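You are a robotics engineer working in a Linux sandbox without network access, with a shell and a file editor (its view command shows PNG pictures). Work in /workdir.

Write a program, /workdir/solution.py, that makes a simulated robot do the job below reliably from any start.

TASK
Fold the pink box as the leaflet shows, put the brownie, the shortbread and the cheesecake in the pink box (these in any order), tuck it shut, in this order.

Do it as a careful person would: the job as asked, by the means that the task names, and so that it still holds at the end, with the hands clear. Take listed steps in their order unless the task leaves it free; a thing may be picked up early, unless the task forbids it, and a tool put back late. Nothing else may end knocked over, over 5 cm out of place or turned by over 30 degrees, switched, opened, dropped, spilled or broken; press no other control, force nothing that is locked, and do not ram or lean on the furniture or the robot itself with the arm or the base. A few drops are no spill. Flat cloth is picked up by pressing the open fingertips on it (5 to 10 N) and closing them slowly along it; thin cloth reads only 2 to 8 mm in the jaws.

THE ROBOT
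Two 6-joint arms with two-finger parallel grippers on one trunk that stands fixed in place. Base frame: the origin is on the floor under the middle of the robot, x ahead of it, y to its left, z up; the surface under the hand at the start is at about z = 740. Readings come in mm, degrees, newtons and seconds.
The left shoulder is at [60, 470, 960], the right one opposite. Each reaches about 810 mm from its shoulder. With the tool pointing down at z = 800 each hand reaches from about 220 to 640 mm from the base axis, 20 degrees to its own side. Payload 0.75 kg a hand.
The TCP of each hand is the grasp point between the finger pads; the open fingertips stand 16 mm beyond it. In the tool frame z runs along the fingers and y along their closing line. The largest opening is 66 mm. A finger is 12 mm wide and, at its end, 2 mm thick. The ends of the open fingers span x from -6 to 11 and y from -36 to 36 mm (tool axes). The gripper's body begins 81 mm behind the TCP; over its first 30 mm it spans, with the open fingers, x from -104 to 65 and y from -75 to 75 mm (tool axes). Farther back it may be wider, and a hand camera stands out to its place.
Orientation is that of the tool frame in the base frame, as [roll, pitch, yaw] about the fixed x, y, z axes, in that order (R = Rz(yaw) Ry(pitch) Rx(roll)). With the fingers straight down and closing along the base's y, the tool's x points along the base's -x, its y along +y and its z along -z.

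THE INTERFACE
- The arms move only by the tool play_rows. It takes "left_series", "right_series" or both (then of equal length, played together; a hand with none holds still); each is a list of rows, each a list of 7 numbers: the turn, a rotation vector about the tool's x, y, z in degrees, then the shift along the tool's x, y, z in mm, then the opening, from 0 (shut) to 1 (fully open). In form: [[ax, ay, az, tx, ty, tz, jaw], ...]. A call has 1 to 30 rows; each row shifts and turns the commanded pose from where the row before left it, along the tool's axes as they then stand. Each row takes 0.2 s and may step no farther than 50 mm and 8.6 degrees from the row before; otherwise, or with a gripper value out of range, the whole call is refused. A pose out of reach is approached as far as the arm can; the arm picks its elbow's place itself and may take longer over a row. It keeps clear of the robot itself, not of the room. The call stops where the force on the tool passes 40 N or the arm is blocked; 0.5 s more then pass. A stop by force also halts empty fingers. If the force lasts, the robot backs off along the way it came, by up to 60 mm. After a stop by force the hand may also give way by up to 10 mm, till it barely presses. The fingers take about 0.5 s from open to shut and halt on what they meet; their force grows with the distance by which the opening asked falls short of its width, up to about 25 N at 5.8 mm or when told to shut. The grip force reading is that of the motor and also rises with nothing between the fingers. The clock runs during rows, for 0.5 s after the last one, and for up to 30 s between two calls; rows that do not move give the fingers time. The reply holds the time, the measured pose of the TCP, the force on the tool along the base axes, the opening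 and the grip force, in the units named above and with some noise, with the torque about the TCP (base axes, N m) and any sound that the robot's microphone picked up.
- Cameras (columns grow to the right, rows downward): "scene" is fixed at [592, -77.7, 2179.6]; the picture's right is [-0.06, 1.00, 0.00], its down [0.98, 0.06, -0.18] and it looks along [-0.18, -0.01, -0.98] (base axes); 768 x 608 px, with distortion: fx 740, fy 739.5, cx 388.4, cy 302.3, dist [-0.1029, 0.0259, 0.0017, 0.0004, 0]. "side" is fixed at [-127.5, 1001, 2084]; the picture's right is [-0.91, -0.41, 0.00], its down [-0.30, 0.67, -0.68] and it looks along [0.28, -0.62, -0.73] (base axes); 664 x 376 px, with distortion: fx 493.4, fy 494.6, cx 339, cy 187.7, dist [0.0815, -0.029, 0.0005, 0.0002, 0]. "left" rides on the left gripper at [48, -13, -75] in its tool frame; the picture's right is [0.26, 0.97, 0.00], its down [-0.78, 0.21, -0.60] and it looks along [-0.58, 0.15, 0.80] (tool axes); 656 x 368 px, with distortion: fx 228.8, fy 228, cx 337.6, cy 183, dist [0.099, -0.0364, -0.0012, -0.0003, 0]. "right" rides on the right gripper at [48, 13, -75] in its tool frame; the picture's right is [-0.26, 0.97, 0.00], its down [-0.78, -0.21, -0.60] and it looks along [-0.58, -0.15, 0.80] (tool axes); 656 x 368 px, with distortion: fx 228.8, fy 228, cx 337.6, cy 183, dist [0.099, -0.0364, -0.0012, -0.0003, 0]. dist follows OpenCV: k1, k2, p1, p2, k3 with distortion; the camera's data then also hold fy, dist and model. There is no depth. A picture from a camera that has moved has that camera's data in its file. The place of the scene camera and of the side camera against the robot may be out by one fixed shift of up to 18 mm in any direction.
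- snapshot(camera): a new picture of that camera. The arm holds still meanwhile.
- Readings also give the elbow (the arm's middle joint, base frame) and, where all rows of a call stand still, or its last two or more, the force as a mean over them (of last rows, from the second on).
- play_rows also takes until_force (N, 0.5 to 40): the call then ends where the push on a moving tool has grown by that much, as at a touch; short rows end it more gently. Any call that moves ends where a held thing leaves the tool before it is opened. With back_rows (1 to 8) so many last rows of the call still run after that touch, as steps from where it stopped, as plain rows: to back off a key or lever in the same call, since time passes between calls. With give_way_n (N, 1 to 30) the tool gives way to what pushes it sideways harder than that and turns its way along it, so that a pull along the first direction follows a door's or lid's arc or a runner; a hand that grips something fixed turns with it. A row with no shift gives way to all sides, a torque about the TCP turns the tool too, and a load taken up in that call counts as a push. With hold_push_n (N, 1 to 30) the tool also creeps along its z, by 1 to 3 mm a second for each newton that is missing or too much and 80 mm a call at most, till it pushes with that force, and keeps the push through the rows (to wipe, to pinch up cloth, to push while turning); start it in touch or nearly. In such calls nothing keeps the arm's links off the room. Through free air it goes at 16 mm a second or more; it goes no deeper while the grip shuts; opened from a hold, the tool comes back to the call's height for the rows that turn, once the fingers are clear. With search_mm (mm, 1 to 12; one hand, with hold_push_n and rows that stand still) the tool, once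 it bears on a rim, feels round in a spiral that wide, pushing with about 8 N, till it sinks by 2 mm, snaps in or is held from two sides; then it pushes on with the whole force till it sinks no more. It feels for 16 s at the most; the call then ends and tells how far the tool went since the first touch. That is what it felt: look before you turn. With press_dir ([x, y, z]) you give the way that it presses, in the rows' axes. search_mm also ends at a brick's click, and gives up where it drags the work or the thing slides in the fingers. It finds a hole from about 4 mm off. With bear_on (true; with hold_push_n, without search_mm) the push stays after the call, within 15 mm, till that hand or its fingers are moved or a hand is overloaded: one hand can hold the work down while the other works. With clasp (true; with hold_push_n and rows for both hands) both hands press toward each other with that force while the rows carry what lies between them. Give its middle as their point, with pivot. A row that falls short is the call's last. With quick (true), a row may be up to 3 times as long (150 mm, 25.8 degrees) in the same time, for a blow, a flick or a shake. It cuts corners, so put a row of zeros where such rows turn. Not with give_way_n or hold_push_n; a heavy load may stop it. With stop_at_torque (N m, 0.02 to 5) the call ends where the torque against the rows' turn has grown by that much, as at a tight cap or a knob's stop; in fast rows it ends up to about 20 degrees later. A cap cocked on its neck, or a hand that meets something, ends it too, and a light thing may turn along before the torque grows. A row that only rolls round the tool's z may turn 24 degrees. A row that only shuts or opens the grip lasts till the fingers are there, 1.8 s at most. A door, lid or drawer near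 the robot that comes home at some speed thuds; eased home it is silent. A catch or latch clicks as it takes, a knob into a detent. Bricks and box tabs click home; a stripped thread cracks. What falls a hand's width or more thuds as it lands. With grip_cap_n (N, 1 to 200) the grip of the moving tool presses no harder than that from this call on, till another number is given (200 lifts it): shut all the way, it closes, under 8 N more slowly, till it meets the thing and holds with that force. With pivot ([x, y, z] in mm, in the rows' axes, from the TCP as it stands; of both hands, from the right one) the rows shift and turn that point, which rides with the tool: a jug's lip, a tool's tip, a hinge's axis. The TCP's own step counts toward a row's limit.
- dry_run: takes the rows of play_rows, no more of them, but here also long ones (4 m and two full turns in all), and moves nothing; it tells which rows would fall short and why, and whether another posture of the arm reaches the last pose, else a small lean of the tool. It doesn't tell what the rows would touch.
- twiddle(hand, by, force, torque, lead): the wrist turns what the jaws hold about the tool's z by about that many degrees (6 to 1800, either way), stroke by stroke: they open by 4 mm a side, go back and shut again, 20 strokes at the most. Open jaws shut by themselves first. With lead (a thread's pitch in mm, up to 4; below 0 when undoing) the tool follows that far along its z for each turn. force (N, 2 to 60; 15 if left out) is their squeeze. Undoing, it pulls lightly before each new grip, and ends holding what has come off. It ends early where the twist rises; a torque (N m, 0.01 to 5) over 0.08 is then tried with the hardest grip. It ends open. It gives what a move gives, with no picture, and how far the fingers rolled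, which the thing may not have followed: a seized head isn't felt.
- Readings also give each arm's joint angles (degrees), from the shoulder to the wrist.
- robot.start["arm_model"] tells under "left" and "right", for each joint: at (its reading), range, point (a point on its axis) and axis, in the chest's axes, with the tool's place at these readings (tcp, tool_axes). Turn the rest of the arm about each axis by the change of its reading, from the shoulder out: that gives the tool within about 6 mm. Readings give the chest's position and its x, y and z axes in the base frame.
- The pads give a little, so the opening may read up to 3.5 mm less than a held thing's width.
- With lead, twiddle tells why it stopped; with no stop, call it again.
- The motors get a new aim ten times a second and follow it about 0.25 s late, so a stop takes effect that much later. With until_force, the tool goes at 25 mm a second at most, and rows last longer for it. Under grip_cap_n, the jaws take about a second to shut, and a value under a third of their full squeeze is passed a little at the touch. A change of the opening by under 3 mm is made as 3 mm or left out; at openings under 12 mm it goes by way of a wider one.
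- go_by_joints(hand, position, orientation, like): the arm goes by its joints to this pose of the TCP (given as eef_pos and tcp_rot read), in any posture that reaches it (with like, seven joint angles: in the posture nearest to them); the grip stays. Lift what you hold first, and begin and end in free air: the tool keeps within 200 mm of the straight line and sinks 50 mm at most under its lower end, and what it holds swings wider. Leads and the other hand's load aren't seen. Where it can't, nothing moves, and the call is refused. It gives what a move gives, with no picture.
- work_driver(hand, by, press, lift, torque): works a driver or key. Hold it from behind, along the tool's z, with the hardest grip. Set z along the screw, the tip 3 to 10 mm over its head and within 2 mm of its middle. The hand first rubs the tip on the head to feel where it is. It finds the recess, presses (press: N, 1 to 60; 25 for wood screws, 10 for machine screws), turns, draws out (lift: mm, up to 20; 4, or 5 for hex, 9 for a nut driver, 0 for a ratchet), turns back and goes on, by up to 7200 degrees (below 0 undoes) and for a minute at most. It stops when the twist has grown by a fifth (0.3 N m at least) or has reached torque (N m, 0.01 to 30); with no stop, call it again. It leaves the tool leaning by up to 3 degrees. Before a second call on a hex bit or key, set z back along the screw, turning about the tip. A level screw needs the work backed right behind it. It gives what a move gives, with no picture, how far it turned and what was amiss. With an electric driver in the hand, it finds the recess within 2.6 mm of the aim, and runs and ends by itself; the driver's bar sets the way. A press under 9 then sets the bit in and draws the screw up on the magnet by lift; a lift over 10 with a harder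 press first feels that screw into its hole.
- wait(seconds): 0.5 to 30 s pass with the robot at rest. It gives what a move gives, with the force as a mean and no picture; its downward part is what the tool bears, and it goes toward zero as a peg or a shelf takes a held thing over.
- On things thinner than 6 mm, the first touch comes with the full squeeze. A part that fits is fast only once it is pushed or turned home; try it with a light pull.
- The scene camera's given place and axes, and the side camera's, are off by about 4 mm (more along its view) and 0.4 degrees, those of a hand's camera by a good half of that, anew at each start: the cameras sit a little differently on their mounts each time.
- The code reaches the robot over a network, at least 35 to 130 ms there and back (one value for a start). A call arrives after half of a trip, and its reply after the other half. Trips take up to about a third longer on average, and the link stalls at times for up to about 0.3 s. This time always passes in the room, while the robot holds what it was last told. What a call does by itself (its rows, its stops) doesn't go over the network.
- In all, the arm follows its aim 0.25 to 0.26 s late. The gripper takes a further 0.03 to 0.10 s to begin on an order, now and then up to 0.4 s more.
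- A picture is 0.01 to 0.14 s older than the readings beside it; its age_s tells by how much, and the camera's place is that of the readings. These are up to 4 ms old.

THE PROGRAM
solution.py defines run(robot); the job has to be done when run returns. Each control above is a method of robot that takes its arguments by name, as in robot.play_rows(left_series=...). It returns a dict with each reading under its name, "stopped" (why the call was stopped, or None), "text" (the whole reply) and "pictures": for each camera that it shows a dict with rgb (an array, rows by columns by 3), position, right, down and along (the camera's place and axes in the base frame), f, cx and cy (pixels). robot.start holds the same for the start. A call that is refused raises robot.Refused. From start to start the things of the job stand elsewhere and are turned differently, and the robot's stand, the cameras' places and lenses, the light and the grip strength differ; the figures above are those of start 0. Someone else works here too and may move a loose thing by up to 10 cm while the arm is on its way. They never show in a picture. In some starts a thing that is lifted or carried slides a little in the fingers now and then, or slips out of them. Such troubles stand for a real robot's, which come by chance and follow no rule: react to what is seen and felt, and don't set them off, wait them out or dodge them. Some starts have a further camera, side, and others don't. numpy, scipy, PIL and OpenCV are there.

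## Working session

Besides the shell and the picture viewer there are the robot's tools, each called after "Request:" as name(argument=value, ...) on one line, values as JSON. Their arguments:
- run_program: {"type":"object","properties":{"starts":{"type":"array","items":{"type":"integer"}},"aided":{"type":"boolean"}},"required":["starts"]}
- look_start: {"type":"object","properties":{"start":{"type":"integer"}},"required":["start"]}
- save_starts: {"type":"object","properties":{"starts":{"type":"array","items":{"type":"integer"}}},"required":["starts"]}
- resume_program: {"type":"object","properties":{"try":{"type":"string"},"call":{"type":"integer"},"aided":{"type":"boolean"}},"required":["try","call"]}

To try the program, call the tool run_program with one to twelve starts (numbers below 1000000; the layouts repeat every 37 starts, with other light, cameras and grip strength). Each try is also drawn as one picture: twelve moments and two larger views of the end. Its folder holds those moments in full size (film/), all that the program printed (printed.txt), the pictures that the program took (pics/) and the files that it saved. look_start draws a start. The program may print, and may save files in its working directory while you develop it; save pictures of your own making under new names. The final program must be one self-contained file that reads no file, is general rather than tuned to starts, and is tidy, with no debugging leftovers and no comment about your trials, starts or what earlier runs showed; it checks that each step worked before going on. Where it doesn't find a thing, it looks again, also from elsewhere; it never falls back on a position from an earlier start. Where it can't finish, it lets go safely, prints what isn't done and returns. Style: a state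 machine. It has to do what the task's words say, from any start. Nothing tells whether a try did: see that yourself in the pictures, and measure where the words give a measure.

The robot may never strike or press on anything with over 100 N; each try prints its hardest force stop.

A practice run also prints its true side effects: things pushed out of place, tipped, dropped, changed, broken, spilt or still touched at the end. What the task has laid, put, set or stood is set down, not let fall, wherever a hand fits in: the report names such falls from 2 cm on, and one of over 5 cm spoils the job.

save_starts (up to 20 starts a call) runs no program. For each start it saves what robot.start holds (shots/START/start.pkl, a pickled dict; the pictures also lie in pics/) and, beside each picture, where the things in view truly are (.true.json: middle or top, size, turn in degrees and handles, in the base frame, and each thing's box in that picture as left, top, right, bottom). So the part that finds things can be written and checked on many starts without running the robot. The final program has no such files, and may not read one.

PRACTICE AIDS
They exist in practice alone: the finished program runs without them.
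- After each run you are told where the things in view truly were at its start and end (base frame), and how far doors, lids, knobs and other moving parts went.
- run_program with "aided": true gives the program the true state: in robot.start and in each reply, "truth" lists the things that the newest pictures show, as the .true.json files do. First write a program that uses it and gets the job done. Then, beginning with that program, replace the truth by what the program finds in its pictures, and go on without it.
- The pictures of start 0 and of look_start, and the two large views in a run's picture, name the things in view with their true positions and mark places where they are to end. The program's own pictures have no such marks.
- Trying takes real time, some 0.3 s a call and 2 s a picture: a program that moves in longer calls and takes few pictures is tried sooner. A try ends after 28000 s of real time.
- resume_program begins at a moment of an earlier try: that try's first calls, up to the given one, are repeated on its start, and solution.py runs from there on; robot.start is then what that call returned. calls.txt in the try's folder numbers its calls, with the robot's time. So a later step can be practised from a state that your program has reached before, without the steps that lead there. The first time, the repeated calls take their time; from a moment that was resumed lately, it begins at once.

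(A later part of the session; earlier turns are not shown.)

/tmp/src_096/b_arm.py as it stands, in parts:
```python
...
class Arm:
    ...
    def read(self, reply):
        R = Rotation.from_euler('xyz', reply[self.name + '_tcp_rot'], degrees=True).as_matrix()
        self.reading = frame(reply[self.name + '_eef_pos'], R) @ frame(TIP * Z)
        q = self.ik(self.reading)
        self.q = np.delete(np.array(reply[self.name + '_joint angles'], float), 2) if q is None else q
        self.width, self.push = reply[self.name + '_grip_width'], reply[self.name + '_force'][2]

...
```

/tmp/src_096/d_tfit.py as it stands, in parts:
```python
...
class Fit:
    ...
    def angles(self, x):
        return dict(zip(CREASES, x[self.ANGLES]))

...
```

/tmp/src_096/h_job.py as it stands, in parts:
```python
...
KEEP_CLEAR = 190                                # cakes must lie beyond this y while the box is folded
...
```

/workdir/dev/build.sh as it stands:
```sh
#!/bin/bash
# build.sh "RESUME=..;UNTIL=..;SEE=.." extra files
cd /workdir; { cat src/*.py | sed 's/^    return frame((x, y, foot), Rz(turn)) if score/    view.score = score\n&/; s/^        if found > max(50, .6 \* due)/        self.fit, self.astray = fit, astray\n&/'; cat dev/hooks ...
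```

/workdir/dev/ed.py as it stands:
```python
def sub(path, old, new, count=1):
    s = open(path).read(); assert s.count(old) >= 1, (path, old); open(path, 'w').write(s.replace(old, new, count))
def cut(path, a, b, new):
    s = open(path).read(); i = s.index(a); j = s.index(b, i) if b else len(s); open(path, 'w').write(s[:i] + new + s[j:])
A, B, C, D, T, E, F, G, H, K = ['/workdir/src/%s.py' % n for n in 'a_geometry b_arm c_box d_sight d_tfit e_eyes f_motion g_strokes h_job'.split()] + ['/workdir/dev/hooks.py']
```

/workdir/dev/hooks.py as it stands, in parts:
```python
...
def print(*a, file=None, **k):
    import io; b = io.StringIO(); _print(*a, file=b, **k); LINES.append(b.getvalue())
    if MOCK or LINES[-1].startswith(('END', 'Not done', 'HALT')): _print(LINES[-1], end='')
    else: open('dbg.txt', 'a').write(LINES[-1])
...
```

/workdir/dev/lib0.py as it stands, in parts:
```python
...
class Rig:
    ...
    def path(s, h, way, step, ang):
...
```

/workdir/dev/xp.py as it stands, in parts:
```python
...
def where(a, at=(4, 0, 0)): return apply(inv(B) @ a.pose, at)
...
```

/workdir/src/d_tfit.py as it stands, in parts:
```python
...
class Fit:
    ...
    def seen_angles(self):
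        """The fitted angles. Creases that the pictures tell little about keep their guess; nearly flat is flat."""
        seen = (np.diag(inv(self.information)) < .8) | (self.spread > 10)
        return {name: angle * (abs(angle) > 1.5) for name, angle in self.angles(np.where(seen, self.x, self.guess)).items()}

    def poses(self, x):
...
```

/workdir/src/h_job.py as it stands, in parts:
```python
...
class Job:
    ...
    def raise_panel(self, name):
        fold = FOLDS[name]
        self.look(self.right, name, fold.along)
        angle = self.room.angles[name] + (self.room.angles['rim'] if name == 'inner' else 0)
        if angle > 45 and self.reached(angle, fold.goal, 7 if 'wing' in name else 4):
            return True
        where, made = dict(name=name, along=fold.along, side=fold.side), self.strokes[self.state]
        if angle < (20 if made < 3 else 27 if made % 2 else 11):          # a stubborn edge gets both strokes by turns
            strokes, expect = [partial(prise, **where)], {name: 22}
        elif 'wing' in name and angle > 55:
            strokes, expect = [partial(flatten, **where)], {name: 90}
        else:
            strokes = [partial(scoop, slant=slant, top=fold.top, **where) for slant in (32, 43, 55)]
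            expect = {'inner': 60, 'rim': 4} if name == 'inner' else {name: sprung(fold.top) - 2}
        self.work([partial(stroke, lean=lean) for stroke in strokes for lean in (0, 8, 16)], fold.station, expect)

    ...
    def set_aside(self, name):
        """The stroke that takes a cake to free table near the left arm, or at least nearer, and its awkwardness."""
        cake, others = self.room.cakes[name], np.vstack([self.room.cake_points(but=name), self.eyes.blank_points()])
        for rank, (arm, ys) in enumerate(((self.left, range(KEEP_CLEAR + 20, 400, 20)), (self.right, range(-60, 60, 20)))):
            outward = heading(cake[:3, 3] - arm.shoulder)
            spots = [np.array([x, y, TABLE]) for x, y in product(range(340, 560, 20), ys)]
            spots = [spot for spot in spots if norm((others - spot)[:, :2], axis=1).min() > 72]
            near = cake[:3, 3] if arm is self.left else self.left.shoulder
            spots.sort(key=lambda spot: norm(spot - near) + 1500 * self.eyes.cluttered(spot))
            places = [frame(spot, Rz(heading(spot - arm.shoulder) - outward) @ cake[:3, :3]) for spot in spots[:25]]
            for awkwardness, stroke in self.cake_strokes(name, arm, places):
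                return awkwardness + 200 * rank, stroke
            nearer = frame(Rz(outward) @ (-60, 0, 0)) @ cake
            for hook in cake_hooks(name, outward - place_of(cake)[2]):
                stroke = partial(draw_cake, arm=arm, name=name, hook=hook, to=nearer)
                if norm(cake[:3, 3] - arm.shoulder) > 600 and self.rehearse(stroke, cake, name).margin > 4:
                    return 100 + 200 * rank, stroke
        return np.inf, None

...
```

```bash
cd /workdir && python3 - <<'E'
import sys; sys.path.insert(0,'dev')
from ed import *
sub(H,"if angle < (20 if made < 3","if angle < (22 if made < 3")
sub(T,"""        return {name: angle * (abs(angle) > 1.5) for name, angle in self.angles(np.where(seen, self.x, self.guess)).items()}
""","""        angles = self.angles(np.where(seen, self.x, self.guess))
        return {name: angle * (abs(angle) > 1.5) for name, angle in angles.items()}
""")
sub(H,"""        for rank, (arm, ys) in enumerate(((self.left, range(KEEP_CLEAR + 20, 400, 20)), (self.right, range(-60, 60, 20)))):
""","""        for extra, arm, ys in (0, self.left, range(KEEP_CLEAR + 20, 400, 20)), (200, self.right, range(-60, 60, 20)):
""")
sub(H,"return awkwardness + 200 * rank, stroke","return awkwardness + extra, stroke")
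sub(H,"return 100 + 200 * rank, stroke","return 100 + extra, stroke")
E
cat src/*.py | awk 'length>120{print NR": "length}'; cat src/*.py > /tmp/final.py; python3 -m pyflakes /tmp/final.py 2>&1 | head; python3 - <<'E'
import re,ast
s=open('/tmp/final.py').read(); t=ast.parse(s)
names=set()
for n in ast.walk(t):
    if isinstance(n,(ast.FunctionDef,ast.ClassDef)): names.add(n.name)
    if isinstance(n,ast.Name) and isinstance(n.ctx,ast.Store): names.add(n.id)
    if isinstance(n,ast.Attribute) and isinstance(n.ctx,ast.Store): names.add(n.attr)
print([n for n in names if len(re.findall(r'\b'+n+r'\b',s))<2])
E
dev/build.sh "SEE=2"
```

```text
python3.13: No module named pyflakes
[]
```

Request:
run_program(starts=[69,70,71,72,73,136,75,78,87,90,91,102], aided=true)

```text
start 69: the program ran to its end; ended at 4328 s after 1709 calls; force stops 0; side effects: none; picture: runs/101_start69/film.png
truly, at the start (base frame, mm): pink box middle [426.0, -125.0, 741.0], turned 178.0 degrees; brownie middle [652.0, 94.0, 751.0], turned 30.0 degrees; pink box inside top [426.0, -127.0, 743.0], turned 178.0 degrees; shortbread middle [329.0, 158.0, 749.0], turned -36.0 degrees; cheesecake middle [460.0, 125.0, 751.0], turned -5.0 degrees; pink box right side middle [309.0, -121.0, 741.0], turned to 0.0 degrees (shut 90.0, open 0.0); pink box right back ear middle [305.0, -243.0, 741.0], turned to 0.0 degrees (shut 90.0, open 0.0); pink box right front ear middle [313.0, 1.0, 741.0], turned to -0.0 degrees (shut 90.0, open 0.0); pink box inner wall middle [432.0, 54.0, 741.0], turned to 0.0 degrees (shut 90.0, open 0.0); pink box wall top middle [431.0, 26.0, 741.0], turned to -0.0 degrees (shut 90.0, open 0.0); pink box front wall middle [430.0, -3.0, 741.0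], turned to -0.0 degrees (shut 90.0, open 0.0); pink box back wall middle [422.0, -247.0, 741.0], turned to -0.0 degrees (shut 90.0, open 0.0); pink box right lid wing middle [310.0, -364.0, 741.0], turned to 0.0 degrees (shut 90.0, open 0.0); pink box left side middle [543.0, -129.0, 741.0], turned to 0.0 degrees (shut 90.0, open 0.0); pink box left front ear middle [547.0, -7.0, 741.0], turned to -0.0 degrees (shut 90.0, open 0.0); pink box lid middle [417.0, -364.0, 741.0], turned to 0.0 degrees (shut 90.0, open 0.0)
truly, at the end (base frame, mm): pink box middle [365.0, 16.0, 741.0], turned -179.0 degrees; brownie middle [359.0, -15.0, 754.0], turned 91.0 degrees; pink box inside top [365.0, 14.0, 743.0], turned -179.0 degrees; shortbread middle [331.0, 51.0, 752.0], turned 1.0 degrees; cheesecake middle [405.0, 50.0, 754.0], turned -179.0 degrees; pink box wall top middle [364.0, 109.0, 793.0], turned to 87.2 degrees (shut 90.0, open 0.0); pink box right front ear middle [301.0, 108.0, 767.0], turned to 89.6 degrees (shut 90.0, open 0.0)
truly, parts that move: pink box right side turns from 90 (shut) to 0 (open) degrees: 0 at the start, 0 to 137.6 on the way, 89.3 at the end; pink box right back ear turns from 90 (shut) to 0 (open) degrees: 0 at the start, -4.6 to 151.1 on the way, 89.4 at the end; pink box right front ear turns from 90 (shut) to 0 (open) degrees: -0 at the start, -4.5 to 139.1 on the way, 89.6 at the end; pink box inner wall turns from 90 (shut) to 0 (open) degrees: 0 at the start, -0.9 to 109.4 on the way, 92 at the end; pink box wall top turns from 90 (shut) to 0 (open) degrees: -0 at the start, -0 to 115.2 on the way, 87.2 at the end; pink box front wall turns from 90 (shut) to 0 (open) degrees: -0 at the start, -0.2 to 91 on the way, 89.4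 at the end; pink box back wall turns from 90 (shut) to 0 (open) degrees: -0 at the start, -1.4 to 90.5 on the way, 87.2 at the end; pink box right lid wing turns from 90 (shut) to 0 (open) degrees: 0 at the start, 0 to 157.9 on the way, 92.1 at the end
END None troubles 13 visits 1 1 4 1 5 4 3 2 2 4 5 14 6 10 6 3 2 3 3 3 2 5 calls 1709 sim 4328 real 1982 cpu 162

start 70: the program ran to its end; ended at 2694 s after 1041 calls; force stops 0; side effects: none; picture: runs/101_start70/film.png
truly, at the start (base frame, mm): pink box middle [285.0, -184.0, 741.0], turned 174.0 degrees; brownie middle [327.0, 240.0, 751.0], turned -19.0 degrees; pink box inside top [285.0, -186.0, 743.0], turned 174.0 degrees; shortbread middle [477.0, 39.0, 749.0], turned 110.0 degrees; cheesecake middle [372.0, 153.0, 751.0], turned -141.0 degrees; pink box left side middle [402.0, -197.0, 741.0], turned to 0.0 degrees (shut 90.0, open 0.0); pink box left back ear middle [389.0, -318.0, 741.0], turned to 0.0 degrees (shut 90.0, open 0.0); pink box inner wall middle [305.0, -6.0, 741.0], turned to 0.0 degrees (shut 90.0, open 0.0); pink box back wall middle [272.0, -306.0, 741.0], turned to -0.0 degrees (shut 90.0, open 0.0); pink box left front ear middle [415.0, -75.0, 741.0], turned to -0.0 degrees (shut 90.0, open 0.0); pink box front wall middle [299.0, -63.0, 741.0], turned to -0.0 degrees (shut 90.0, open 0.0); pink box wall top middle [302.0, -34.0, 741.0], turned to -0.0 degrees (shut 90.0, open 0.0); pink box right side middle [169.0, -172.0, 741.0], turned to 0.0 degrees (shut 90.0, open 0.0); pink box left lid wing middle [366.0, -437.0, 741.0], turned to 0.0 degrees (shut 90.0, open 0.0); pink box lid middle [259.0, -422.0, 741.0], turned to 0.0 degrees (shut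 90.0, open 0.0); pink box right front ear middle [182.0, -50.0, 741.0], turned to -0.0 degrees (shut 90.0, open 0.0)
truly, at the end (base frame, mm): pink box middle [364.0, 18.0, 741.0], turned 179.0 degrees; brownie middle [356.0, -15.0, 754.0], turned -1.0 degrees; pink box inside top [364.0, 17.0, 743.0], turned 179.0 degrees; shortbread middle [328.0, 54.0, 752.0], turned 178.0 degrees; cheesecake middle [403.0, 51.0, 754.0], turned -2.0 degrees; brass vane wheel middle [574.0, 680.0, 805.0], turned -90.0 degrees; pink box wall top middle [366.0, 112.0, 793.0], turned to 85.7 degrees (shut 90.0, open 0.0)
truly, parts that move: pink box left side turns from 90 (shut) to 0 (open) degrees: 0 at the start, 0 to 137.2 on the way, 89.5 at the end; pink box left back ear turns from 90 (shut) to 0 (open) degrees: 0 at the start, -4 to 153.4 on the way, 89.4 at the end; pink box inner wall turns from 90 (shut) to 0 (open) degrees: 0 at the start, -0.2 to 110.3 on the way, 93.4 at the end; pink box back wall turns from 90 (shut) to 0 (open) degrees: -0 at the start, -0.9 to 90.5 on the way, 87.3 at the end; pink box left front ear turns from 90 (shut) to 0 (open) degrees: -0 at the start, -3.8 to 140.9 on the way, 89.6 at the end; pink box front wall turns from 90 (shut) to 0 (open) degrees: -0 at the start, -0.3 to 90.3 on the way, 89.4 at the end; pink box wall top turns from 90 (shut) to 0 (open) degrees: -0 at the start, -0 to 100.7 on the way, 85.7 at the end; pink box right side turns from 90 (shut) to 0 (open) degrees: 0 at the start, 0 to 132.9 on the way, 89 at the end
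END None troubles 1 visits 1 1 3 1 6 4 3 2 2 2 4 4 6 3 5 3 2 3 3 2 2 3 calls 1041 sim 2694 real 1256 cpu 128

start 71: the program ran to its end; ended at 3229 s after 1264 calls; force stops 0; side effects: none; picture: runs/101_start71/film.png
truly, at the start (base frame, mm): pink box middle [461.0, -94.0, 741.0], turned -180.0 degrees; brownie middle [587.0, 171.0, 751.0], turned -53.0 degrees; pink box inside top [461.0, -96.0, 743.0], turned -180.0 degrees; shortbread middle [490.0, 300.0, 749.0], turned 40.0 degrees; cheesecake middle [321.0, 182.0, 751.0], turned -92.0 degrees; pink box right side middle [344.0, -94.0, 741.0], turned to 0.0 degrees (shut 90.0, open 0.0); pink box right back ear middle [344.0, -216.0, 741.0], turned to 0.0 degrees (shut 90.0, open 0.0); pink box right front ear middle [344.0, 28.0, 741.0], turned to -0.0 degrees (shut 90.0, open 0.0); pink box back wall middle [461.0, -216.0, 741.0], turned to -0.0 degrees (shut 90.0, open 0.0); pink box front wall middle [461.0, 28.0, 741.0], turned to -0.0 degrees (shut 90.0, open 0.0); pink box inner wall middle [460.0, 86.0, 741.0], turned to 0.0 degrees (shut 90.0, open 0.0); pink box wall top middle [460.0, 57.0, 741.0], turned to -0.0 degrees (shut 90.0, open 0.0); pink box right lid wing middle [355.0, -337.0, 741.0], turned to 0.0 degrees (shut 90.0, open 0.0); pink box left side middle [578.0, -93.0, 741.0], turned to 0.0 degrees (shut 90.0, open 0.0); pink box lid middle [462.0, -333.0, 741.0], turned to 0.0 degrees (shut 90.0, open 0.0); pink box left back ear middle [578.0, -215.0, 741.0], turned to 0.0 degrees (shut 90.0, open 0.0)
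truly, at the end (base frame, mm): pink box middle [372.0, 16.0, 741.0], turned 179.0 degrees; brownie middle [363.0, -16.0, 754.0], turned -1.0 degrees; pink box inside top [372.0, 14.0, 743.0], turned 179.0 degrees; shortbread middle [332.0, 51.0, 752.0], turned 179.0 degrees; cheesecake middle [414.0, 49.0, 754.0], turned -1.0 degrees; pink box wall top middle [373.0, 109.0, 793.0], turned to 86.5 degrees (shut 90.0, open 0.0); pink box right front ear middle [311.0, 110.0, 767.0], turned to 89.6 degrees (shut 90.0, open 0.0)
truly, parts that move: pink box right side turns from 90 (shut) to 0 (open) degrees: 0 at the start, 0 to 136.8 on the way, 89.4 at the end; pink box right back ear turns from 90 (shut) to 0 (open) degrees: 0 at the start, -3.3 to 151.7 on the way, 89.4 at the end; pink box right front ear turns from 90 (shut) to 0 (open) degrees: -0 at the start, -3.2 to 140.4 on the way, 89.6 at the end; pink box back wall turns from 90 (shut) to 0 (open) degrees: -0 at the start, -1.3 to 90.5 on the way, 87 at the end; pink box front wall turns from 90 (shut) to 0 (open) degrees: -0 at the start, -0.2 to 92.4 on the way, 89.4 at the end; pink box inner wall turns from 90 (shut) to 0 (open) degrees: 0 at the start, 0 to 108.9 on the way, 92.7 at the end; pink box wall top turns from 90 (shut) to 0 (open) degrees: -0 at the start, -0 to 109.2 on the way, 86.5 at the end; pink box right lid wing turns from 90 (shut) to 0 (open) degrees: 0 at the start, -0.2 to 158 on the way, 93.7 at the end
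END None troubles 1 visits 1 1 3 1 5 5 3 2 2 2 5 6 6 4 7 3 2 3 3 2 2 5 calls 1264 sim 3229 real 1525 cpu 136

start 72: the program ran to its end; ended at 3472 s after 1444 calls; force stops 0; side effects: none; picture: runs/101_start72/film.png
truly, at the start (base frame, mm): pink box middle [446.0, -186.0, 741.0], turned 158.0 degrees; brownie middle [505.0, 262.0, 751.0], turned 131.0 degrees; pink box inside top [446.0, -187.0, 743.0], turned 158.0 degrees; shortbread middle [372.0, 154.0, 749.0], turned 130.0 degrees; cheesecake middle [593.0, 102.0, 751.0], turned -157.0 degrees; pink box right side middle [338.0, -141.0, 741.0], turned to 0.0 degrees (shut 90.0, open 0.0); pink box right back ear middle [292.0, -254.0, 741.0], turned to 0.0 degrees (shut 90.0, open 0.0); pink box back wall middle [400.0, -299.0, 741.0], turned to -0.0 degrees (shut 90.0, open 0.0); pink box right front ear middle [385.0, -28.0, 741.0], turned to -0.0 degrees (shut 90.0, open 0.0); pink box front wall middle [493.0, -72.0, 741.0], turned to -0.0 degrees (shut 90.0, open 0.0); pink box wall top middle [504.0, -46.0, 741.0], turned to -0.0 degrees (shut 90.0, open 0.0); pink box left side middle [555.0, -230.0, 741.0], turned to -0.0 degrees (shut 90.0, open 0.0); pink box inner wall middle [514.0, -19.0, 741.0], turned to -0.0 degrees (shut 90.0, open 0.0); pink box left back ear middle [509.0, -343.0, 741.0], turned to 0.0 degrees (shut 90.0, open 0.0); pink box left front ear middle [601.0, -117.0, 741.0], turned to -0.0 degrees (shut 90.0, open 0.0); pink box right lid wing middle [255.0, -370.0, 741.0], turned to 0.0 degrees (shut 90.0, open 0.0)
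truly, at the end (base frame, mm): pink box middle [367.0, -27.0, 741.0], turned -180.0 degrees; brownie middle [505.0, 262.0, 751.0], turned 131.0 degrees; pink box inside top [367.0, -29.0, 743.0], turned -180.0 degrees; shortbread middle [377.0, 210.0, 749.0], turned 136.0 degrees; cheesecake middle [418.0, 309.0, 751.0], turned -155.0 degrees; pink box lid flap middle [368.0, -378.0, 746.0], turned to 13.2 degrees (shut 90.0, open 0.0); pink box right lid wing middle [260.0, -270.0, 742.0], turned to 0.6 degrees (shut 90.0, open 0.0); pink box lid middle [368.0, -266.0, 741.0], turned to -0.0 degrees (shut 90.0, open 0.0); pink box left lid wing middle [454.0, -269.0, 762.0], turned to 91.3 degrees (shut 90.0, open 0.0); pink box right back ear middle [305.0, -126.0, 766.0], turned to 78.1 degrees (shut 90.0, open 0.0); pink box back wall middle [367.0, -149.0, 741.0], turned to -0.0 degrees (shut 90.0, open 0.0); pink box left back ear middle [431.0, -126.0, 767.0], turned to 78.4 degrees (shut 90.0, open 0.0)
truly, parts that move: pink box right side turns from 90 (shut) to 0 (open) degrees: 0 at the start, 0 to 137.7 on the way, 91.4 at the end; pink box right back ear turns from 90 (shut) to 0 (open) degrees: 0 at the start, -4.8 to 137.3 on the way, 78.1 at the end; pink box back wall turns from 90 (shut) to 0 (open) degrees: -0 at the start, -1.3 to 1.2 on the way, -0 at the end; pink box right front ear turns from 90 (shut) to 0 (open) degrees: -0 at the start, -4.6 to 139.9 on the way, 89.6 at the end; pink box front wall turns from 90 (shut) to 0 (open) degrees: -0 at the start, -0.2 to 90.5 on the way, 89.4 at the end; pink box wall top turns from 90 (shut) to 0 (open) degrees: -0 at the start, -0 to 119.7 on the way, 87.4 at the end; pink box left side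 turns from 90 (shut) to 0 (open) degrees: -0 at the start, -0 to 136.6 on the way, 89 at the end; pink box inner wall turns from 90 (shut) to 0 (open) degrees: -0 at the start, -1.2 to 108.5 on the way, 91.8 at the end
Not done: raise the flap, raise the near wing, square the near back ear, square the far back ear, raise the back wall, put in the cheesecake, put in the shortbread, put in the brownie, tuck the box shut
END raise the flap troubles 17 visits 1 1 3 4 5 5 3 2 2 2 5 12 6 24 calls 1444 sim 3472 real 1542 cpu 71

start 73: the program ran to its end; ended at 4519 s after 1684 calls; force stops 2, the hardest at 40 N; side effects: none; picture: runs/101_start73/film.png
truly, at the start (base frame, mm): pink box middle [412.0, -78.0, 741.0], turned 148.0 degrees; brownie middle [319.0, 272.0, 751.0], turned -142.0 degrees; pink box inside top [411.0, -79.0, 743.0], turned 148.0 degrees; shortbread middle [341.0, 172.0, 749.0], turned -22.0 degrees; cheesecake middle [563.0, 176.0, 751.0], turned 35.0 degrees; pink box back wall middle [347.0, -182.0, 741.0], turned to -0.0 degrees (shut 90.0, open 0.0); pink box right side middle [312.0, -16.0, 741.0], turned to 0.0 degrees (shut 90.0, open 0.0); pink box right back ear middle [248.0, -120.0, 741.0], turned to 0.0 degrees (shut 90.0, open 0.0); pink box left side middle [511.0, -140.0, 741.0], turned to -0.0 degrees (shut 90.0, open 0.0); pink box left back ear middle [447.0, -243.0, 741.0], turned to 0.0 degrees (shut 90.0, open 0.0); pink box front wall middle [476.0, 26.0, 741.0], turned to -0.0 degrees (shut 90.0, open 0.0); pink box lid middle [285.0, -281.0, 741.0], turned to -0.0 degrees (shut 90.0, open 0.0); pink box right front ear middle [377.0, 88.0, 741.0], turned to -0.0 degrees (shut 90.0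, open 0.0); pink box right lid wing middle [193.0, -228.0, 741.0], turned to 0.0 degrees (shut 90.0, open 0.0); pink box wall top middle [491.0, 51.0, 741.0], turned to -0.0 degrees (shut 90.0, open 0.0); pink box inner wall middle [506.0, 75.0, 741.0], turned to -0.0 degrees (shut 90.0, open 0.0)
truly, at the end (base frame, mm): pink box middle [372.0, 17.0, 741.0], turned 178.0 degrees; brownie middle [363.0, -10.0, 754.0], turned -92.0 degrees; pink box inside top [372.0, 15.0, 743.0], turned 178.0 degrees; shortbread middle [337.0, 54.0, 752.0], turned 178.0 degrees; cheesecake middle [411.0, 51.0, 754.0], turned 178.0 degrees
truly, parts that move: pink box back wall turns from 90 (shut) to 0 (open) degrees: -0 at the start, -1.3 to 90.5 on the way, 87.3 at the end; pink box right side turns from 90 (shut) to 0 (open) degrees: 0 at the start, 0 to 136.7 on the way, 89 at the end; pink box right back ear turns from 90 (shut) to 0 (open) degrees: 0 at the start, -3.2 to 151 on the way, 89.4 at the end; pink box left side turns from 90 (shut) to 0 (open) degrees: -0 at the start, -0 to 137.9 on the way, 89 at the end; pink box left back ear turns from 90 (shut) to 0 (open) degrees: 0 at the start, -5 to 154.2 on the way, 89.4 at the end; pink box front wall turns from 90 (shut) to 0 (open) degrees: -0 at the start, -0.2 to 91.9 on the way, 89.4 at the end; pink box lid turns from 90 (shut) to 0 (open) degrees: -0 at the start, -1.3 to 90 on the way, 90 at the end; pink box right front ear turns from 90 (shut) to 0 (open) degrees: -0 at the start, -3.1 to 139.8 on the way, 89.6 at the end
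END None troubles 10 visits 1 1 3 4 5 4 3 2 2 2 7 15 6 3 5 3 2 3 3 2 2 3 calls 1684 sim 4519 real 2049 cpu 153

start 136: the program ran to its end; ended at 2922 s after 1186 calls; force stops 0; side effects: none; picture: runs/101_start136/film.png
truly, at the start (base frame, mm): pink box middle [302.0, -167.0, 741.0], turned 164.0 degrees; brownie middle [599.0, 83.0, 751.0], turned -151.0 degrees; pink box inside top [301.0, -168.0, 743.0], turned 164.0 degrees; shortbread middle [319.0, 153.0, 749.0], turned 51.0 degrees; cheesecake middle [409.0, 167.0, 751.0], turned 46.0 degrees; pink box left side middle [414.0, -200.0, 741.0], turned to 0.0 degrees (shut 90.0, open 0.0); pink box left front ear middle [448.0, -82.0, 741.0], turned to -0.0 degrees (shut 90.0, open 0.0); pink box left back ear middle [380.0, -316.0, 741.0], turned to 0.0 degrees (shut 90.0, open 0.0); pink box front wall middle [336.0, -49.0, 741.0], turned to -0.0 degrees (shut 90.0, open 0.0); pink box back wall middle [267.0, -284.0, 741.0], turned to -0.0 degrees (shut 90.0, open 0.0); pink box wall top middle [344.0, -22.0, 741.0], turned to -0.0 degrees (shut 90.0, open 0.0); pink box right side middle [189.0, -134.0, 741.0], turned to 0.0 degrees (shut 90.0, open 0.0); pink box inner wall middle [352.0, 6.0, 741.0], turned to 0.0 degrees (shut 90.0, open 0.0); pink box right front ear middle [224.0, -16.0, 741.0], turned to -0.0 degrees (shut 90.0, open 0.0); pink box left lid wing middle [336.0, -430.0, 741.0], turned to 0.0 degrees (shut 90.0, open 0.0); pink box lid middle [234.0, -396.0, 741.0], turned to 0.0 degrees (shut 90.0, open 0.0)
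truly, at the end (base frame, mm): pink box middle [371.0, 18.0, 741.0], turned 179.0 degrees; brownie middle [365.0, -13.0, 754.0], turned -91.0 degrees; pink box inside top [371.0, 16.0, 743.0], turned 179.0 degrees; shortbread middle [336.0, 53.0, 752.0], turned 179.0 degrees; cheesecake middle [411.0, 52.0, 754.0], turned 179.0 degrees; brass vane wheel middle [574.0, 680.0, 805.0], turned -90.0 degrees; pink box wall top middle [372.0, 112.0, 793.0], turned to 81.8 degrees (shut 90.0, open 0.0); pink box right front ear middle [310.0, 113.0, 767.0], turned to 89.6 degrees (shut 90.0, open 0.0); pink box front wall middle [372.0, 115.0, 767.0], turned to 89.5 degrees (shut 90.0, open 0.0)
truly, parts that move: pink box left side turns from 90 (shut) to 0 (open) degrees: 0 at the start, 0 to 138.2 on the way, 89.3 at the end; pink box left front ear turns from 90 (shut) to 0 (open) degrees: -0 at the start, -5.4 to 139.5 on the way, 89.6 at the end; pink box left back ear turns from 90 (shut) to 0 (open) degrees: 0 at the start, -5.6 to 155.3 on the way, 89.4 at the end; pink box front wall turns from 90 (shut) to 0 (open) degrees: -0 at the start, -0.2 to 90.6 on the way, 89.5 at the end; pink box back wall turns from 90 (shut) to 0 (open) degrees: -0 at the start, -1.2 to 90.5 on the way, 87.2 at the end; pink box wall top turns from 90 (shut) to 0 (open) degrees: -0 at the start, -0 to 83 on the way, 81.8 at the end; pink box right side turns from 90 (shut) to 0 (open) degrees: 0 at the start, 0 to 137.3 on the way, 89.2 at the end; pink box inner wall turns from 90 (shut) to 0 (open) degrees: 0 at the start, -0.1 to 123.8 on the way, 97.3 at the end
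END None troubles 0 visits 1 1 4 4 5 9 2 3 2 2 5 3 6 3 6 3 2 3 3 2 2 4 calls 1186 sim 2922 real 1372 cpu 139

start 75: the program ran to its end; ended at 2548 s after 1033 calls; force stops 0; side effects: none; picture: runs/101_start75/film.png
truly, at the start (base frame, mm): pink box middle [332.0, -191.0, 741.0], turned -174.0 degrees; brownie middle [360.0, 90.0, 751.0], turned 157.0 degrees; pink box inside top [332.0, -193.0, 743.0], turned -174.0 degrees; shortbread middle [550.0, 43.0, 749.0], turned -67.0 degrees; cheesecake middle [395.0, 234.0, 751.0], turned 133.0 degrees; pink box left back ear middle [460.0, -300.0, 741.0], turned to 0.0 degrees (shut 90.0, open 0.0); pink box back wall middle [344.0, -313.0, 741.0], turned to -0.0 degrees (shut 90.0, open 0.0); pink box left side middle [448.0, -179.0, 741.0], turned to 0.0 degrees (shut 90.0, open 0.0); pink box left lid wing middle [463.0, -422.0, 741.0], turned to 0.0 degrees (shut 90.0, open 0.0); pink box lid middle [356.0, -429.0, 741.0], turned to 0.0 degrees (shut 90.0, open 0.0); pink box right back ear middle [228.0, -324.0, 741.0], turned to 0.0 degrees (shut 90.0, open 0.0); box leaflet middle [728.0, -190.0, 873.0], turned -84.0 degrees; pink box left front ear middle [436.0, -57.0, 741.0], turned to -0.0 degrees (shut 90.0, open 0.0); pink box inner wall middle [313.0, -12.0, 741.0], turned to 0.0 degrees (shut 90.0, open 0.0); pink box right side middle [215.0, -203.0, 741.0], turned to 0.0 degrees (shut 90.0, open 0.0); pink box right lid wing middle [250.0, -443.0, 741.0], turned to 0.0 degrees (shut 90.0, open 0.0)
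truly, at the end (base frame, mm): pink box middle [364.0, 9.0, 741.0], turned 177.0 degrees; brownie middle [354.0, -19.0, 754.0], turned -94.0 degrees; pink box inside top [364.0, 8.0, 743.0], turned 177.0 degrees; shortbread middle [324.0, 44.0, 752.0], turned -4.0 degrees; cheesecake middle [405.0, 38.0, 754.0], turned 176.0 degrees; brass vane wheel middle [624.0, 680.0, 805.0], turned -90.0 degrees; pink box wall top middle [369.0, 103.0, 793.0], turned to 80.6 degrees (shut 90.0, open 0.0); pink box right front ear middle [307.0, 106.0, 767.0], turned to 89.6 degrees (shut 90.0, open 0.0)
truly, parts that move: pink box left back ear turns from 90 (shut) to 0 (open) degrees: 0 at the start, -0.7 to 152 on the way, 89.6 at the end; pink box back wall turns from 90 (shut) to 0 (open) degrees: -0 at the start, -1.1 to 90.5 on the way, 90 at the end; pink box left side turns from 90 (shut) to 0 (open) degrees: 0 at the start, 0 to 134.1 on the way, 89.3 at the end; pink box left lid wing turns from 90 (shut) to 0 (open) degrees: 0 at the start, 0 to 160.2 on the way, 94.8 at the end; pink box lid turns from 90 (shut) to 0 (open) degrees: 0 at the start, -2.7 to 91.4 on the way, 91.4 at the end; pink box right back ear turns from 90 (shut) to 0 (open) degrees: 0 at the start, -4.7 to 151.5 on the way, 89.6 at the end; pink box left front ear turns from 90 (shut) to 0 (open) degrees: -0 at the start, -0.5 to 141 on the way, 89.6 at the end; pink box inner wall turns from 90 (shut) to 0 (open) degrees: 0 at the start, -0.1 to 123.7 on the way, 98.4 at the end
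END None troubles 0 visits 1 1 3 3 4 4 3 2 2 2 4 3 6 3 5 3 2 3 3 2 2 4 calls 1033 sim 2548 real 1170 cpu 93

start 78: the program ran to its end; ended at 4546 s after 1723 calls; force stops 0; side effects: none; picture: runs/101_start78/film.png
truly, at the start (base frame, mm): pink box middle [390.0, -278.0, 741.0], turned 154.0 degrees; brownie middle [319.0, 41.0, 751.0], turned -158.0 degrees; pink box inside top [390.0, -279.0, 743.0], turned 154.0 degrees; shortbread middle [480.0, -10.0, 749.0], turned -171.0 degrees; cheesecake middle [427.0, 67.0, 751.0], turned 89.0 degrees; pink box back wall middle [336.0, -387.0, 741.0], turned to -0.0 degrees (shut 90.0, open 0.0); pink box right side middle [285.0, -226.0, 741.0], turned to 0.0 degrees (shut 90.0, open 0.0); pink box left side middle [495.0, -330.0, 741.0], turned to 0.0 degrees (shut 90.0, open 0.0); pink box right back ear middle [231.0, -335.0, 741.0], turned to 0.0 degrees (shut 90.0, open 0.0); pink box front wall middle [445.0, -168.0, 741.0], turned to -0.0 degrees (shut 90.0, open 0.0); pink box left back ear middle [441.0, -439.0, 741.0], turned to 0.0 degrees (shut 90.0, open 0.0); pink box wall top middle [457.0, -142.0, 741.0], turned to -0.0 degrees (shut 90.0, open 0.0); pink box right front ear middle [340.0, -116.0, 741.0], turned to -0.0 degrees (shut 90.0, open 0.0); pink box left front ear middle [550.0, -220.0, 741.0], turned to -0.0 degrees (shut 90.0, open 0.0); pink box inner wall middle [470.0, -117.0, 741.0], turned to 0.0 degrees (shut 90.0, open 0.0); pink box lid middle [284.0, -492.0, 741.0], turned to 0.0 degrees (shut 90.0, open 0.0)
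truly, at the end (base frame, mm): pink box middle [372.0, 22.0, 741.0], turned -179.0 degrees; brownie middle [363.0, -7.0, 754.0], turned -89.0 degrees; pink box inside top [372.0, 20.0, 743.0], turned -179.0 degrees; shortbread middle [330.0, 56.0, 752.0], turned 1.0 degrees; cheesecake middle [411.0, 59.0, 754.0], turned -179.0 degrees; brass vane wheel middle [574.0, 630.0, 805.0], turned -90.0 degrees; steel bell bracket middle [459.0, 750.0, 779.0], turned -90.0 degrees; chime parts board middle [536.0, 685.0, 786.0], turned -90.0 degrees; pink box wall top middle [370.0, 115.0, 793.0], turned to 86.5 degrees (shut 90.0, open 0.0); pink box right back ear middle [310.0, -73.0, 767.0], turned to 89.6 degrees (shut 90.0, open 0.0); pink box right front ear middle [307.0, 114.0, 767.0], turned to 89.6 degrees (shut 90.0, open 0.0)
truly, parts that move: pink box back wall turns from 90 (shut) to 0 (open) degrees: -0 at the start, -2.2 to 90.5 on the way, 86.9 at the end; pink box right side turns from 90 (shut) to 0 (open) degrees: 0 at the start, 0 to 132.4 on the way, 89.4 at the end; pink box left side turns from 90 (shut) to 0 (open) degrees: 0 at the start, 0 to 137.9 on the way, 89.4 at the end; pink box right back ear turns from 90 (shut) to 0 (open) degrees: 0 at the start, -0.1 to 152.6 on the way, 89.6 at the end; pink box front wall turns from 90 (shut) to 0 (open) degrees: -0 at the start, -0.2 to 90.6 on the way, 89.4 at the end; pink box left back ear turns from 90 (shut) to 0 (open) degrees: 0 at the start, -5 to 154.6 on the way, 89.5 at the end; pink box wall top turns from 90 (shut) to 0 (open) degrees: -0 at the start, -0 to 119.2 on the way, 86.5 at the end; pink box right front ear turns from 90 (shut) to 0 (open) degrees: -0 at the start, -0.3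 to 140 on the way, 89.6 at the end
END None troubles 8 visits 1 1 4 5 5 4 3 2 2 2 6 15 7 6 7 5 2 3 3 2 2 11 calls 1723 sim 4546 real 2076 cpu 205

start 87: the program ran to its end; ended at 3270 s after 1323 calls; force stops 1, the hardest at 40 N; side effects: none; picture: runs/101_start87/film.png
truly, at the start (base frame, mm): pink box middle [459.0, -42.0, 741.0], turned 170.0 degrees; brownie middle [465.0, 293.0, 751.0], turned 30.0 degrees; pink box inside top [459.0, -44.0, 743.0], turned 170.0 degrees; shortbread middle [652.0, 140.0, 749.0], turned 83.0 degrees; cheesecake middle [331.0, 176.0, 751.0], turned 175.0 degrees; pink box right back ear middle [322.0, -141.0, 741.0], turned to 0.0 degrees (shut 90.0, open 0.0); pink box right side middle [344.0, -21.0, 741.0], turned to 0.0 degrees (shut 90.0, open 0.0); pink box back wall middle [437.0, -162.0, 741.0], turned to -0.0 degrees (shut 90.0, open 0.0); pink box inner wall middle [492.0, 134.0, 741.0], turned to 0.0 degrees (shut 90.0, open 0.0); pink box wall top middle [487.0, 106.0, 741.0], turned to -0.0 degrees (shut 90.0, open 0.0); pink box right lid wing middle [310.0, -261.0, 741.0], turned to 0.0 degrees (shut 90.0, open 0.0); pink box right front ear middle [367.0, 99.0, 741.0], turned to -0.0 degrees (shut 90.0, open 0.0); pink box front wall middle [482.0, 78.0, 741.0], turned to -0.0 degrees (shut 90.0, open 0.0); pink box lid middle [416.0, -278.0, 741.0], turned to 0.0 degrees (shut 90.0, open 0.0); pink box left back ear middle [552.0, -183.0, 741.0], turned to 0.0 degrees (shut 90.0, open 0.0); pink box left side middle [575.0, -64.0, 741.0], turned to 0.0 degrees (shut 90.0, open 0.0)
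truly, at the end (base frame, mm): pink box middle [363.0, 26.0, 741.0], turned -179.0 degrees; brownie middle [356.0, -3.0, 754.0], turned 90.0 degrees; pink box inside top [363.0, 24.0, 743.0], turned -179.0 degrees; shortbread middle [324.0, 62.0, 752.0], turned -180.0 degrees; cheesecake middle [402.0, 59.0, 754.0], turned 1.0 degrees; pink box wall top middle [362.0, 119.0, 793.0], turned to 82.2 degrees (shut 90.0, open 0.0); pink box right front ear middle [300.0, 118.0, 767.0], turned to 89.6 degrees (shut 90.0, open 0.0)
truly, parts that move: pink box right back ear turns from 90 (shut) to 0 (open) degrees: 0 at the start, -0.2 to 154.3 on the way, 89.4 at the end; pink box right side turns from 90 (shut) to 0 (open) degrees: 0 at the start, 0 to 133.2 on the way, 89.3 at the end; pink box back wall turns from 90 (shut) to 0 (open) degrees: -0 at the start, -0.8 to 90.5 on the way, 87.3 at the end; pink box inner wall turns from 90 (shut) to 0 (open) degrees: 0 at the start, 0 to 108.7 on the way, 96.9 at the end; pink box wall top turns from 90 (shut) to 0 (open) degrees: -0 at the start, -0 to 109.1 on the way, 82.2 at the end; pink box right lid wing turns from 90 (shut) to 0 (open) degrees: 0 at the start, 0 to 156 on the way, 91.7 at the end; pink box right front ear turns from 90 (shut) to 0 (open) degrees: -0 at the start, -0.7 to 141 on the way, 89.6 at the end; pink box front wall turns from 90 (shut) to 0 (open) degrees: -0 at the start, -0.4 to 91 on the way, 89.5 at the end
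END None troubles 7 visits 1 1 4 3 4 4 3 2 2 2 5 8 6 4 7 3 2 3 3 2 2 4 calls 1323 sim 3270 real 1548 cpu 145

start 90: the program ran to its end; ended at 3345 s after 1351 calls; force stops 0; side effects: none; picture: runs/101_start90/film.png
truly, at the start (base frame, mm): pink box middle [363.0, -134.0, 741.0], turned 146.0 degrees; brownie middle [313.0, 125.0, 751.0], turned 6.0 degrees; pink box inside top [362.0, -135.0, 743.0], turned 146.0 degrees; shortbread middle [378.0, 209.0, 749.0], turned -156.0 degrees; cheesecake middle [615.0, 99.0, 751.0], turned 53.0 degrees; pink box right front ear middle [334.0, 33.0, 741.0], turned to -0.0 degrees (shut 90.0, open 0.0); pink box inner wall middle [463.0, 15.0, 741.0], turned to -0.0 degrees (shut 90.0, open 0.0); pink box wall top middle [447.0, -8.0, 741.0], turned to -0.0 degrees (shut 90.0, open 0.0); pink box front wall middle [431.0, -32.0, 741.0], turned to -0.0 degrees (shut 90.0, open 0.0); pink box right side middle [266.0, -68.0, 741.0], turned to 0.0 degrees (shut 90.0, open 0.0); pink box back wall middle [294.0, -235.0, 741.0], turned to -0.0 degrees (shut 90.0, open 0.0); pink box right back ear middle [198.0, -169.0, 741.0], turned to 0.0 degrees (shut 90.0, open 0.0); pink box left side middle [460.0, -199.0, 741.0], turned to 0.0 degrees (shut 90.0, open 0.0); pink box left back ear middle [392.0, -300.0, 741.0], turned to 0.0 degrees (shut 90.0, open 0.0); pink box left front ear middle [528.0, -98.0, 741.0], turned to -0.0 degrees (shut 90.0, open 0.0); pink box lid middle [229.0, -332.0, 741.0], turned to -0.0 degrees (shut 90.0, open 0.0)
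truly, at the end (base frame, mm): pink box middle [370.0, 17.0, 741.0], turned 179.0 degrees; brownie middle [361.0, -11.0, 754.0], turned 89.0 degrees; pink box inside top [370.0, 15.0, 743.0], turned 179.0 degrees; shortbread middle [333.0, 54.0, 752.0], turned -1.0 degrees; cheesecake middle [411.0, 50.0, 754.0], turned -1.0 degrees; brass vane wheel middle [624.0, 680.0, 805.0], turned -90.0 degrees; pink box wall top middle [372.0, 110.0, 793.0], turned to 86.3 degrees (shut 90.0, open 0.0)
truly, parts that move: pink box right front ear turns from 90 (shut) to 0 (open) degrees: -0 at the start, -5.4 to 139.1 on the way, 89.6 at the end; pink box inner wall turns from 90 (shut) to 0 (open) degrees: -0 at the start, -0 to 109.4 on the way, 92.8 at the end; pink box wall top turns from 90 (shut) to 0 (open) degrees: -0 at the start, -0 to 105 on the way, 86.3 at the end; pink box front wall turns from 90 (shut) to 0 (open) degrees: -0 at the start, -0.3 to 90.6 on the way, 89.4 at the end; pink box right side turns from 90 (shut) to 0 (open) degrees: 0 at the start, 0 to 138.3 on the way, 89.3 at the end; pink box back wall turns from 90 (shut) to 0 (open) degrees: -0 at the start, -1.4 to 90.5 on the way, 87.6 at the end; pink box right back ear turns from 90 (shut) to 0 (open) degrees: 0 at the start, -5.6 to 152.9 on the way, 89.6 at the end; pink box left side turns from 90 (shut) to 0 (open) degrees: 0 at the start, 0 to 137.9 on the way, 89.3 at the end
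END None troubles 4 visits 1 1 4 5 6 7 3 2 2 2 5 7 6 3 5 3 2 3 4 2 2 4 calls 1351 sim 3345 real 1538 cpu 139

start 91: the program ran to its end; ended at 4178 s after 1545 calls; force stops 0; side effects: none; picture: runs/101_start91/film.png
truly, at the start (base frame, mm): pink box middle [436.0, -129.0, 741.0], turned 143.0 degrees; brownie middle [329.0, 134.0, 751.0], turned -77.0 degrees; pink box inside top [435.0, -131.0, 743.0], turned 143.0 degrees; shortbread middle [440.0, 207.0, 749.0], turned -77.0 degrees; cheesecake middle [616.0, 141.0, 751.0], turned -109.0 degrees; pink box right front ear middle [416.0, 39.0, 741.0], turned to -0.0 degrees (shut 90.0, open 0.0); pink box right back ear middle [269.0, -157.0, 741.0], turned to 0.0 degrees (shut 90.0, open 0.0); pink box right side middle [342.0, -59.0, 741.0], turned to 0.0 degrees (shut 90.0, open 0.0); pink box back wall middle [363.0, -227.0, 741.0], turned to -0.0 degrees (shut 90.0, open 0.0); pink box right lid wing middle [205.0, -260.0, 741.0], turned to 0.0 degrees (shut 90.0, open 0.0); pink box lid middle [293.0, -321.0, 741.0], turned to 0.0 degrees (shut 90.0, open 0.0); pink box wall top middle [527.0, -8.0, 741.0], turned to -0.0 degrees (shut 90.0, open 0.0); pink box front wall middle [509.0, -32.0, 741.0], turned to -0.0 degrees (shut 90.0, open 0.0); pink box inner wall middle [544.0, 14.0, 741.0], turned to -0.0 degrees (shut 90.0, open 0.0); pink box left back ear middle [457.0, -297.0, 741.0], turned to 0.0 degrees (shut 90.0, open 0.0); pink box left side middle [530.0, -200.0, 741.0], turned to 0.0 degrees (shut 90.0, open 0.0)
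truly, at the end (base frame, mm): pink box middle [362.0, 34.0, 741.0], turned 177.0 degrees; brownie middle [354.0, 2.0, 754.0], turned -4.0 degrees; pink box inside top [362.0, 32.0, 743.0], turned 177.0 degrees; shortbread middle [327.0, 71.0, 752.0], turned -4.0 degrees; cheesecake middle [403.0, 66.0, 754.0], turned -4.0 degrees; pink box wall top middle [367.0, 127.0, 793.0], turned to 84.6 degrees (shut 90.0, open 0.0); pink box right front ear middle [304.0, 130.0, 767.0], turned to 89.6 degrees (shut 90.0, open 0.0); pink box front wall middle [367.0, 130.0, 767.0], turned to 89.5 degrees (shut 90.0, open 0.0); pink box inner wall middle [367.0, 123.0, 768.0], turned to 94.5 degrees (shut 90.0, open 0.0); pink box lid flap middle [366.0, 119.0, 770.0], turned to 86.8 degrees (shut 90.0, open 0.0)
truly, parts that move: pink box right front ear turns from 90 (shut) to 0 (open) degrees: -0 at the start, -5 to 137.6 on the way, 89.6 at the end; pink box right back ear turns from 90 (shut) to 0 (open) degrees: 0 at the start, -5.2 to 149.8 on the way, 89.4 at the end; pink box right side turns from 90 (shut) to 0 (open) degrees: 0 at the start, 0 to 138 on the way, 89.3 at the end; pink box back wall turns from 90 (shut) to 0 (open) degrees: -0 at the start, -1.7 to 90.5 on the way, 86.9 at the end; pink box right lid wing turns from 90 (shut) to 0 (open) degrees: 0 at the start, 0 to 159.5 on the way, 94.5 at the end; pink box lid turns from 90 (shut) to 0 (open) degrees: 0 at the start, -1.5 to 92.9 on the way, 92.9 at the end; pink box wall top turns from 90 (shut) to 0 (open) degrees: -0 at the start, -0 to 120.1 on the way, 84.6 at the end; pink box front wall turns from 90 (shut) to 0 (open) degrees: -0 at the start, -0.6 to 91.7 on the way, 89.5 at the end
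END None troubles 8 visits 1 1 4 4 5 4 3 2 2 2 5 14 6 3 5 3 2 3 3 2 2 5 calls 1545 sim 4178 real 1915 cpu 162

start 102: the program ran to its end; ended at 4267 s after 1715 calls; force stops 1, the hardest at 40 N; side effects: none; picture: runs/101_start102/film.png
truly, at the start (base frame, mm): pink box middle [391.0, -136.0, 741.0], turned 173.0 degrees; brownie middle [310.0, 288.0, 751.0], turned 165.0 degrees; pink box inside top [391.0, -138.0, 743.0], turned 173.0 degrees; shortbread middle [572.0, 90.0, 749.0], turned 61.0 degrees; cheesecake middle [412.0, 207.0, 751.0], turned -18.0 degrees; pink box right side middle [275.0, -122.0, 741.0], turned to 0.0 degrees (shut 90.0, open 0.0); pink box front wall middle [406.0, -15.0, 741.0], turned to -0.0 degrees (shut 90.0, open 0.0); pink box right front ear middle [290.0, 0.0, 741.0], turned to -0.0 degrees (shut 90.0, open 0.0); pink box wall top middle [410.0, 14.0, 741.0], turned to -0.0 degrees (shut 90.0, open 0.0); pink box inner wall middle [413.0, 42.0, 741.0], turned to 0.0 degrees (shut 90.0, open 0.0); pink box left side middle [507.0, -151.0, 741.0], turned to 0.0 degrees (shut 90.0, open 0.0); pink box left front ear middle [522.0, -29.0, 741.0], turned to -0.0 degrees (shut 90.0, open 0.0); pink box back wall middle [376.0, -258.0, 741.0], turned to -0.0 degrees (shut 90.0, open 0.0); pink box right back ear middle [260.0, -243.0, 741.0], turned to 0.0 degrees (shut 90.0, open 0.0); pink box left back ear middle [492.0, -272.0, 741.0], turned to 0.0 degrees (shut 90.0, open 0.0); pink box lid middle [361.0, -374.0, 741.0], turned to 0.0 degrees (shut 90.0, open 0.0)
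truly, at the end (base frame, mm): pink box middle [400.0, 8.0, 741.0], turned -175.0 degrees; brownie middle [310.0, 288.0, 751.0], turned 165.0 degrees; pink box inside top [400.0, 6.0, 743.0], turned -175.0 degrees; shortbread middle [565.0, 199.0, 749.0], turned 62.0 degrees; cheesecake middle [412.0, 207.0, 751.0], turned -18.0 degrees; pink box lid flap middle [429.0, -342.0, 742.0], turned to 1.5 degrees (shut 90.0, open 0.0); pink box right lid wing middle [313.0, -243.0, 742.0], turned to 0.9 degrees (shut 90.0, open 0.0); pink box lid middle [420.0, -230.0, 741.0], turned to 0.0 degrees (shut 90.0, open 0.0); pink box left lid wing middle [507.0, -226.0, 762.0], turned to 89.8 degrees (shut 90.0, open 0.0); brass vane wheel middle [574.0, 730.0, 805.0], turned -90.0 degrees
truly, parts that move: pink box right side turns from 90 (shut) to 0 (open) degrees: 0 at the start, 0 to 137.9 on the way, 89 at the end; pink box front wall turns from 90 (shut) to 0 (open) degrees: -0 at the start, -0.2 to 90.5 on the way, 89.4 at the end; pink box right front ear turns from 90 (shut) to 0 (open) degrees: -0 at the start, -4.8 to 138.8 on the way, 89.6 at the end; pink box wall top turns from 90 (shut) to 0 (open) degrees: -0 at the start, -0.1 to 118.4 on the way, 86.2 at the end; pink box inner wall turns from 90 (shut) to 0 (open) degrees: 0 at the start, -1.5 to 108.7 on the way, 93 at the end; pink box left side turns from 90 (shut) to 0 (open) degrees: 0 at the start, 0 to 138.5 on the way, 89 at the end; pink box left front ear turns from 90 (shut) to 0 (open) degrees: -0 at the start, -5.8 to 140.3 on the way, 89.6 at the end; pink box back wall turns from 90 (shut) to 0 (open) degrees: -0 at the start, -0.9 to 2.6 on the way, -0 at the end
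Not done: raise the flap, raise the near wing, square the near back ear, square the far back ear, raise the back wall, put in the cheesecake, put in the shortbread, put in the brownie, tuck the box shut
END raise the flap troubles 19 visits 1 1 3 2 5 4 3 2 2 2 7 14 13 24 calls 1715 sim 4267 real 1848 cpu 82
```

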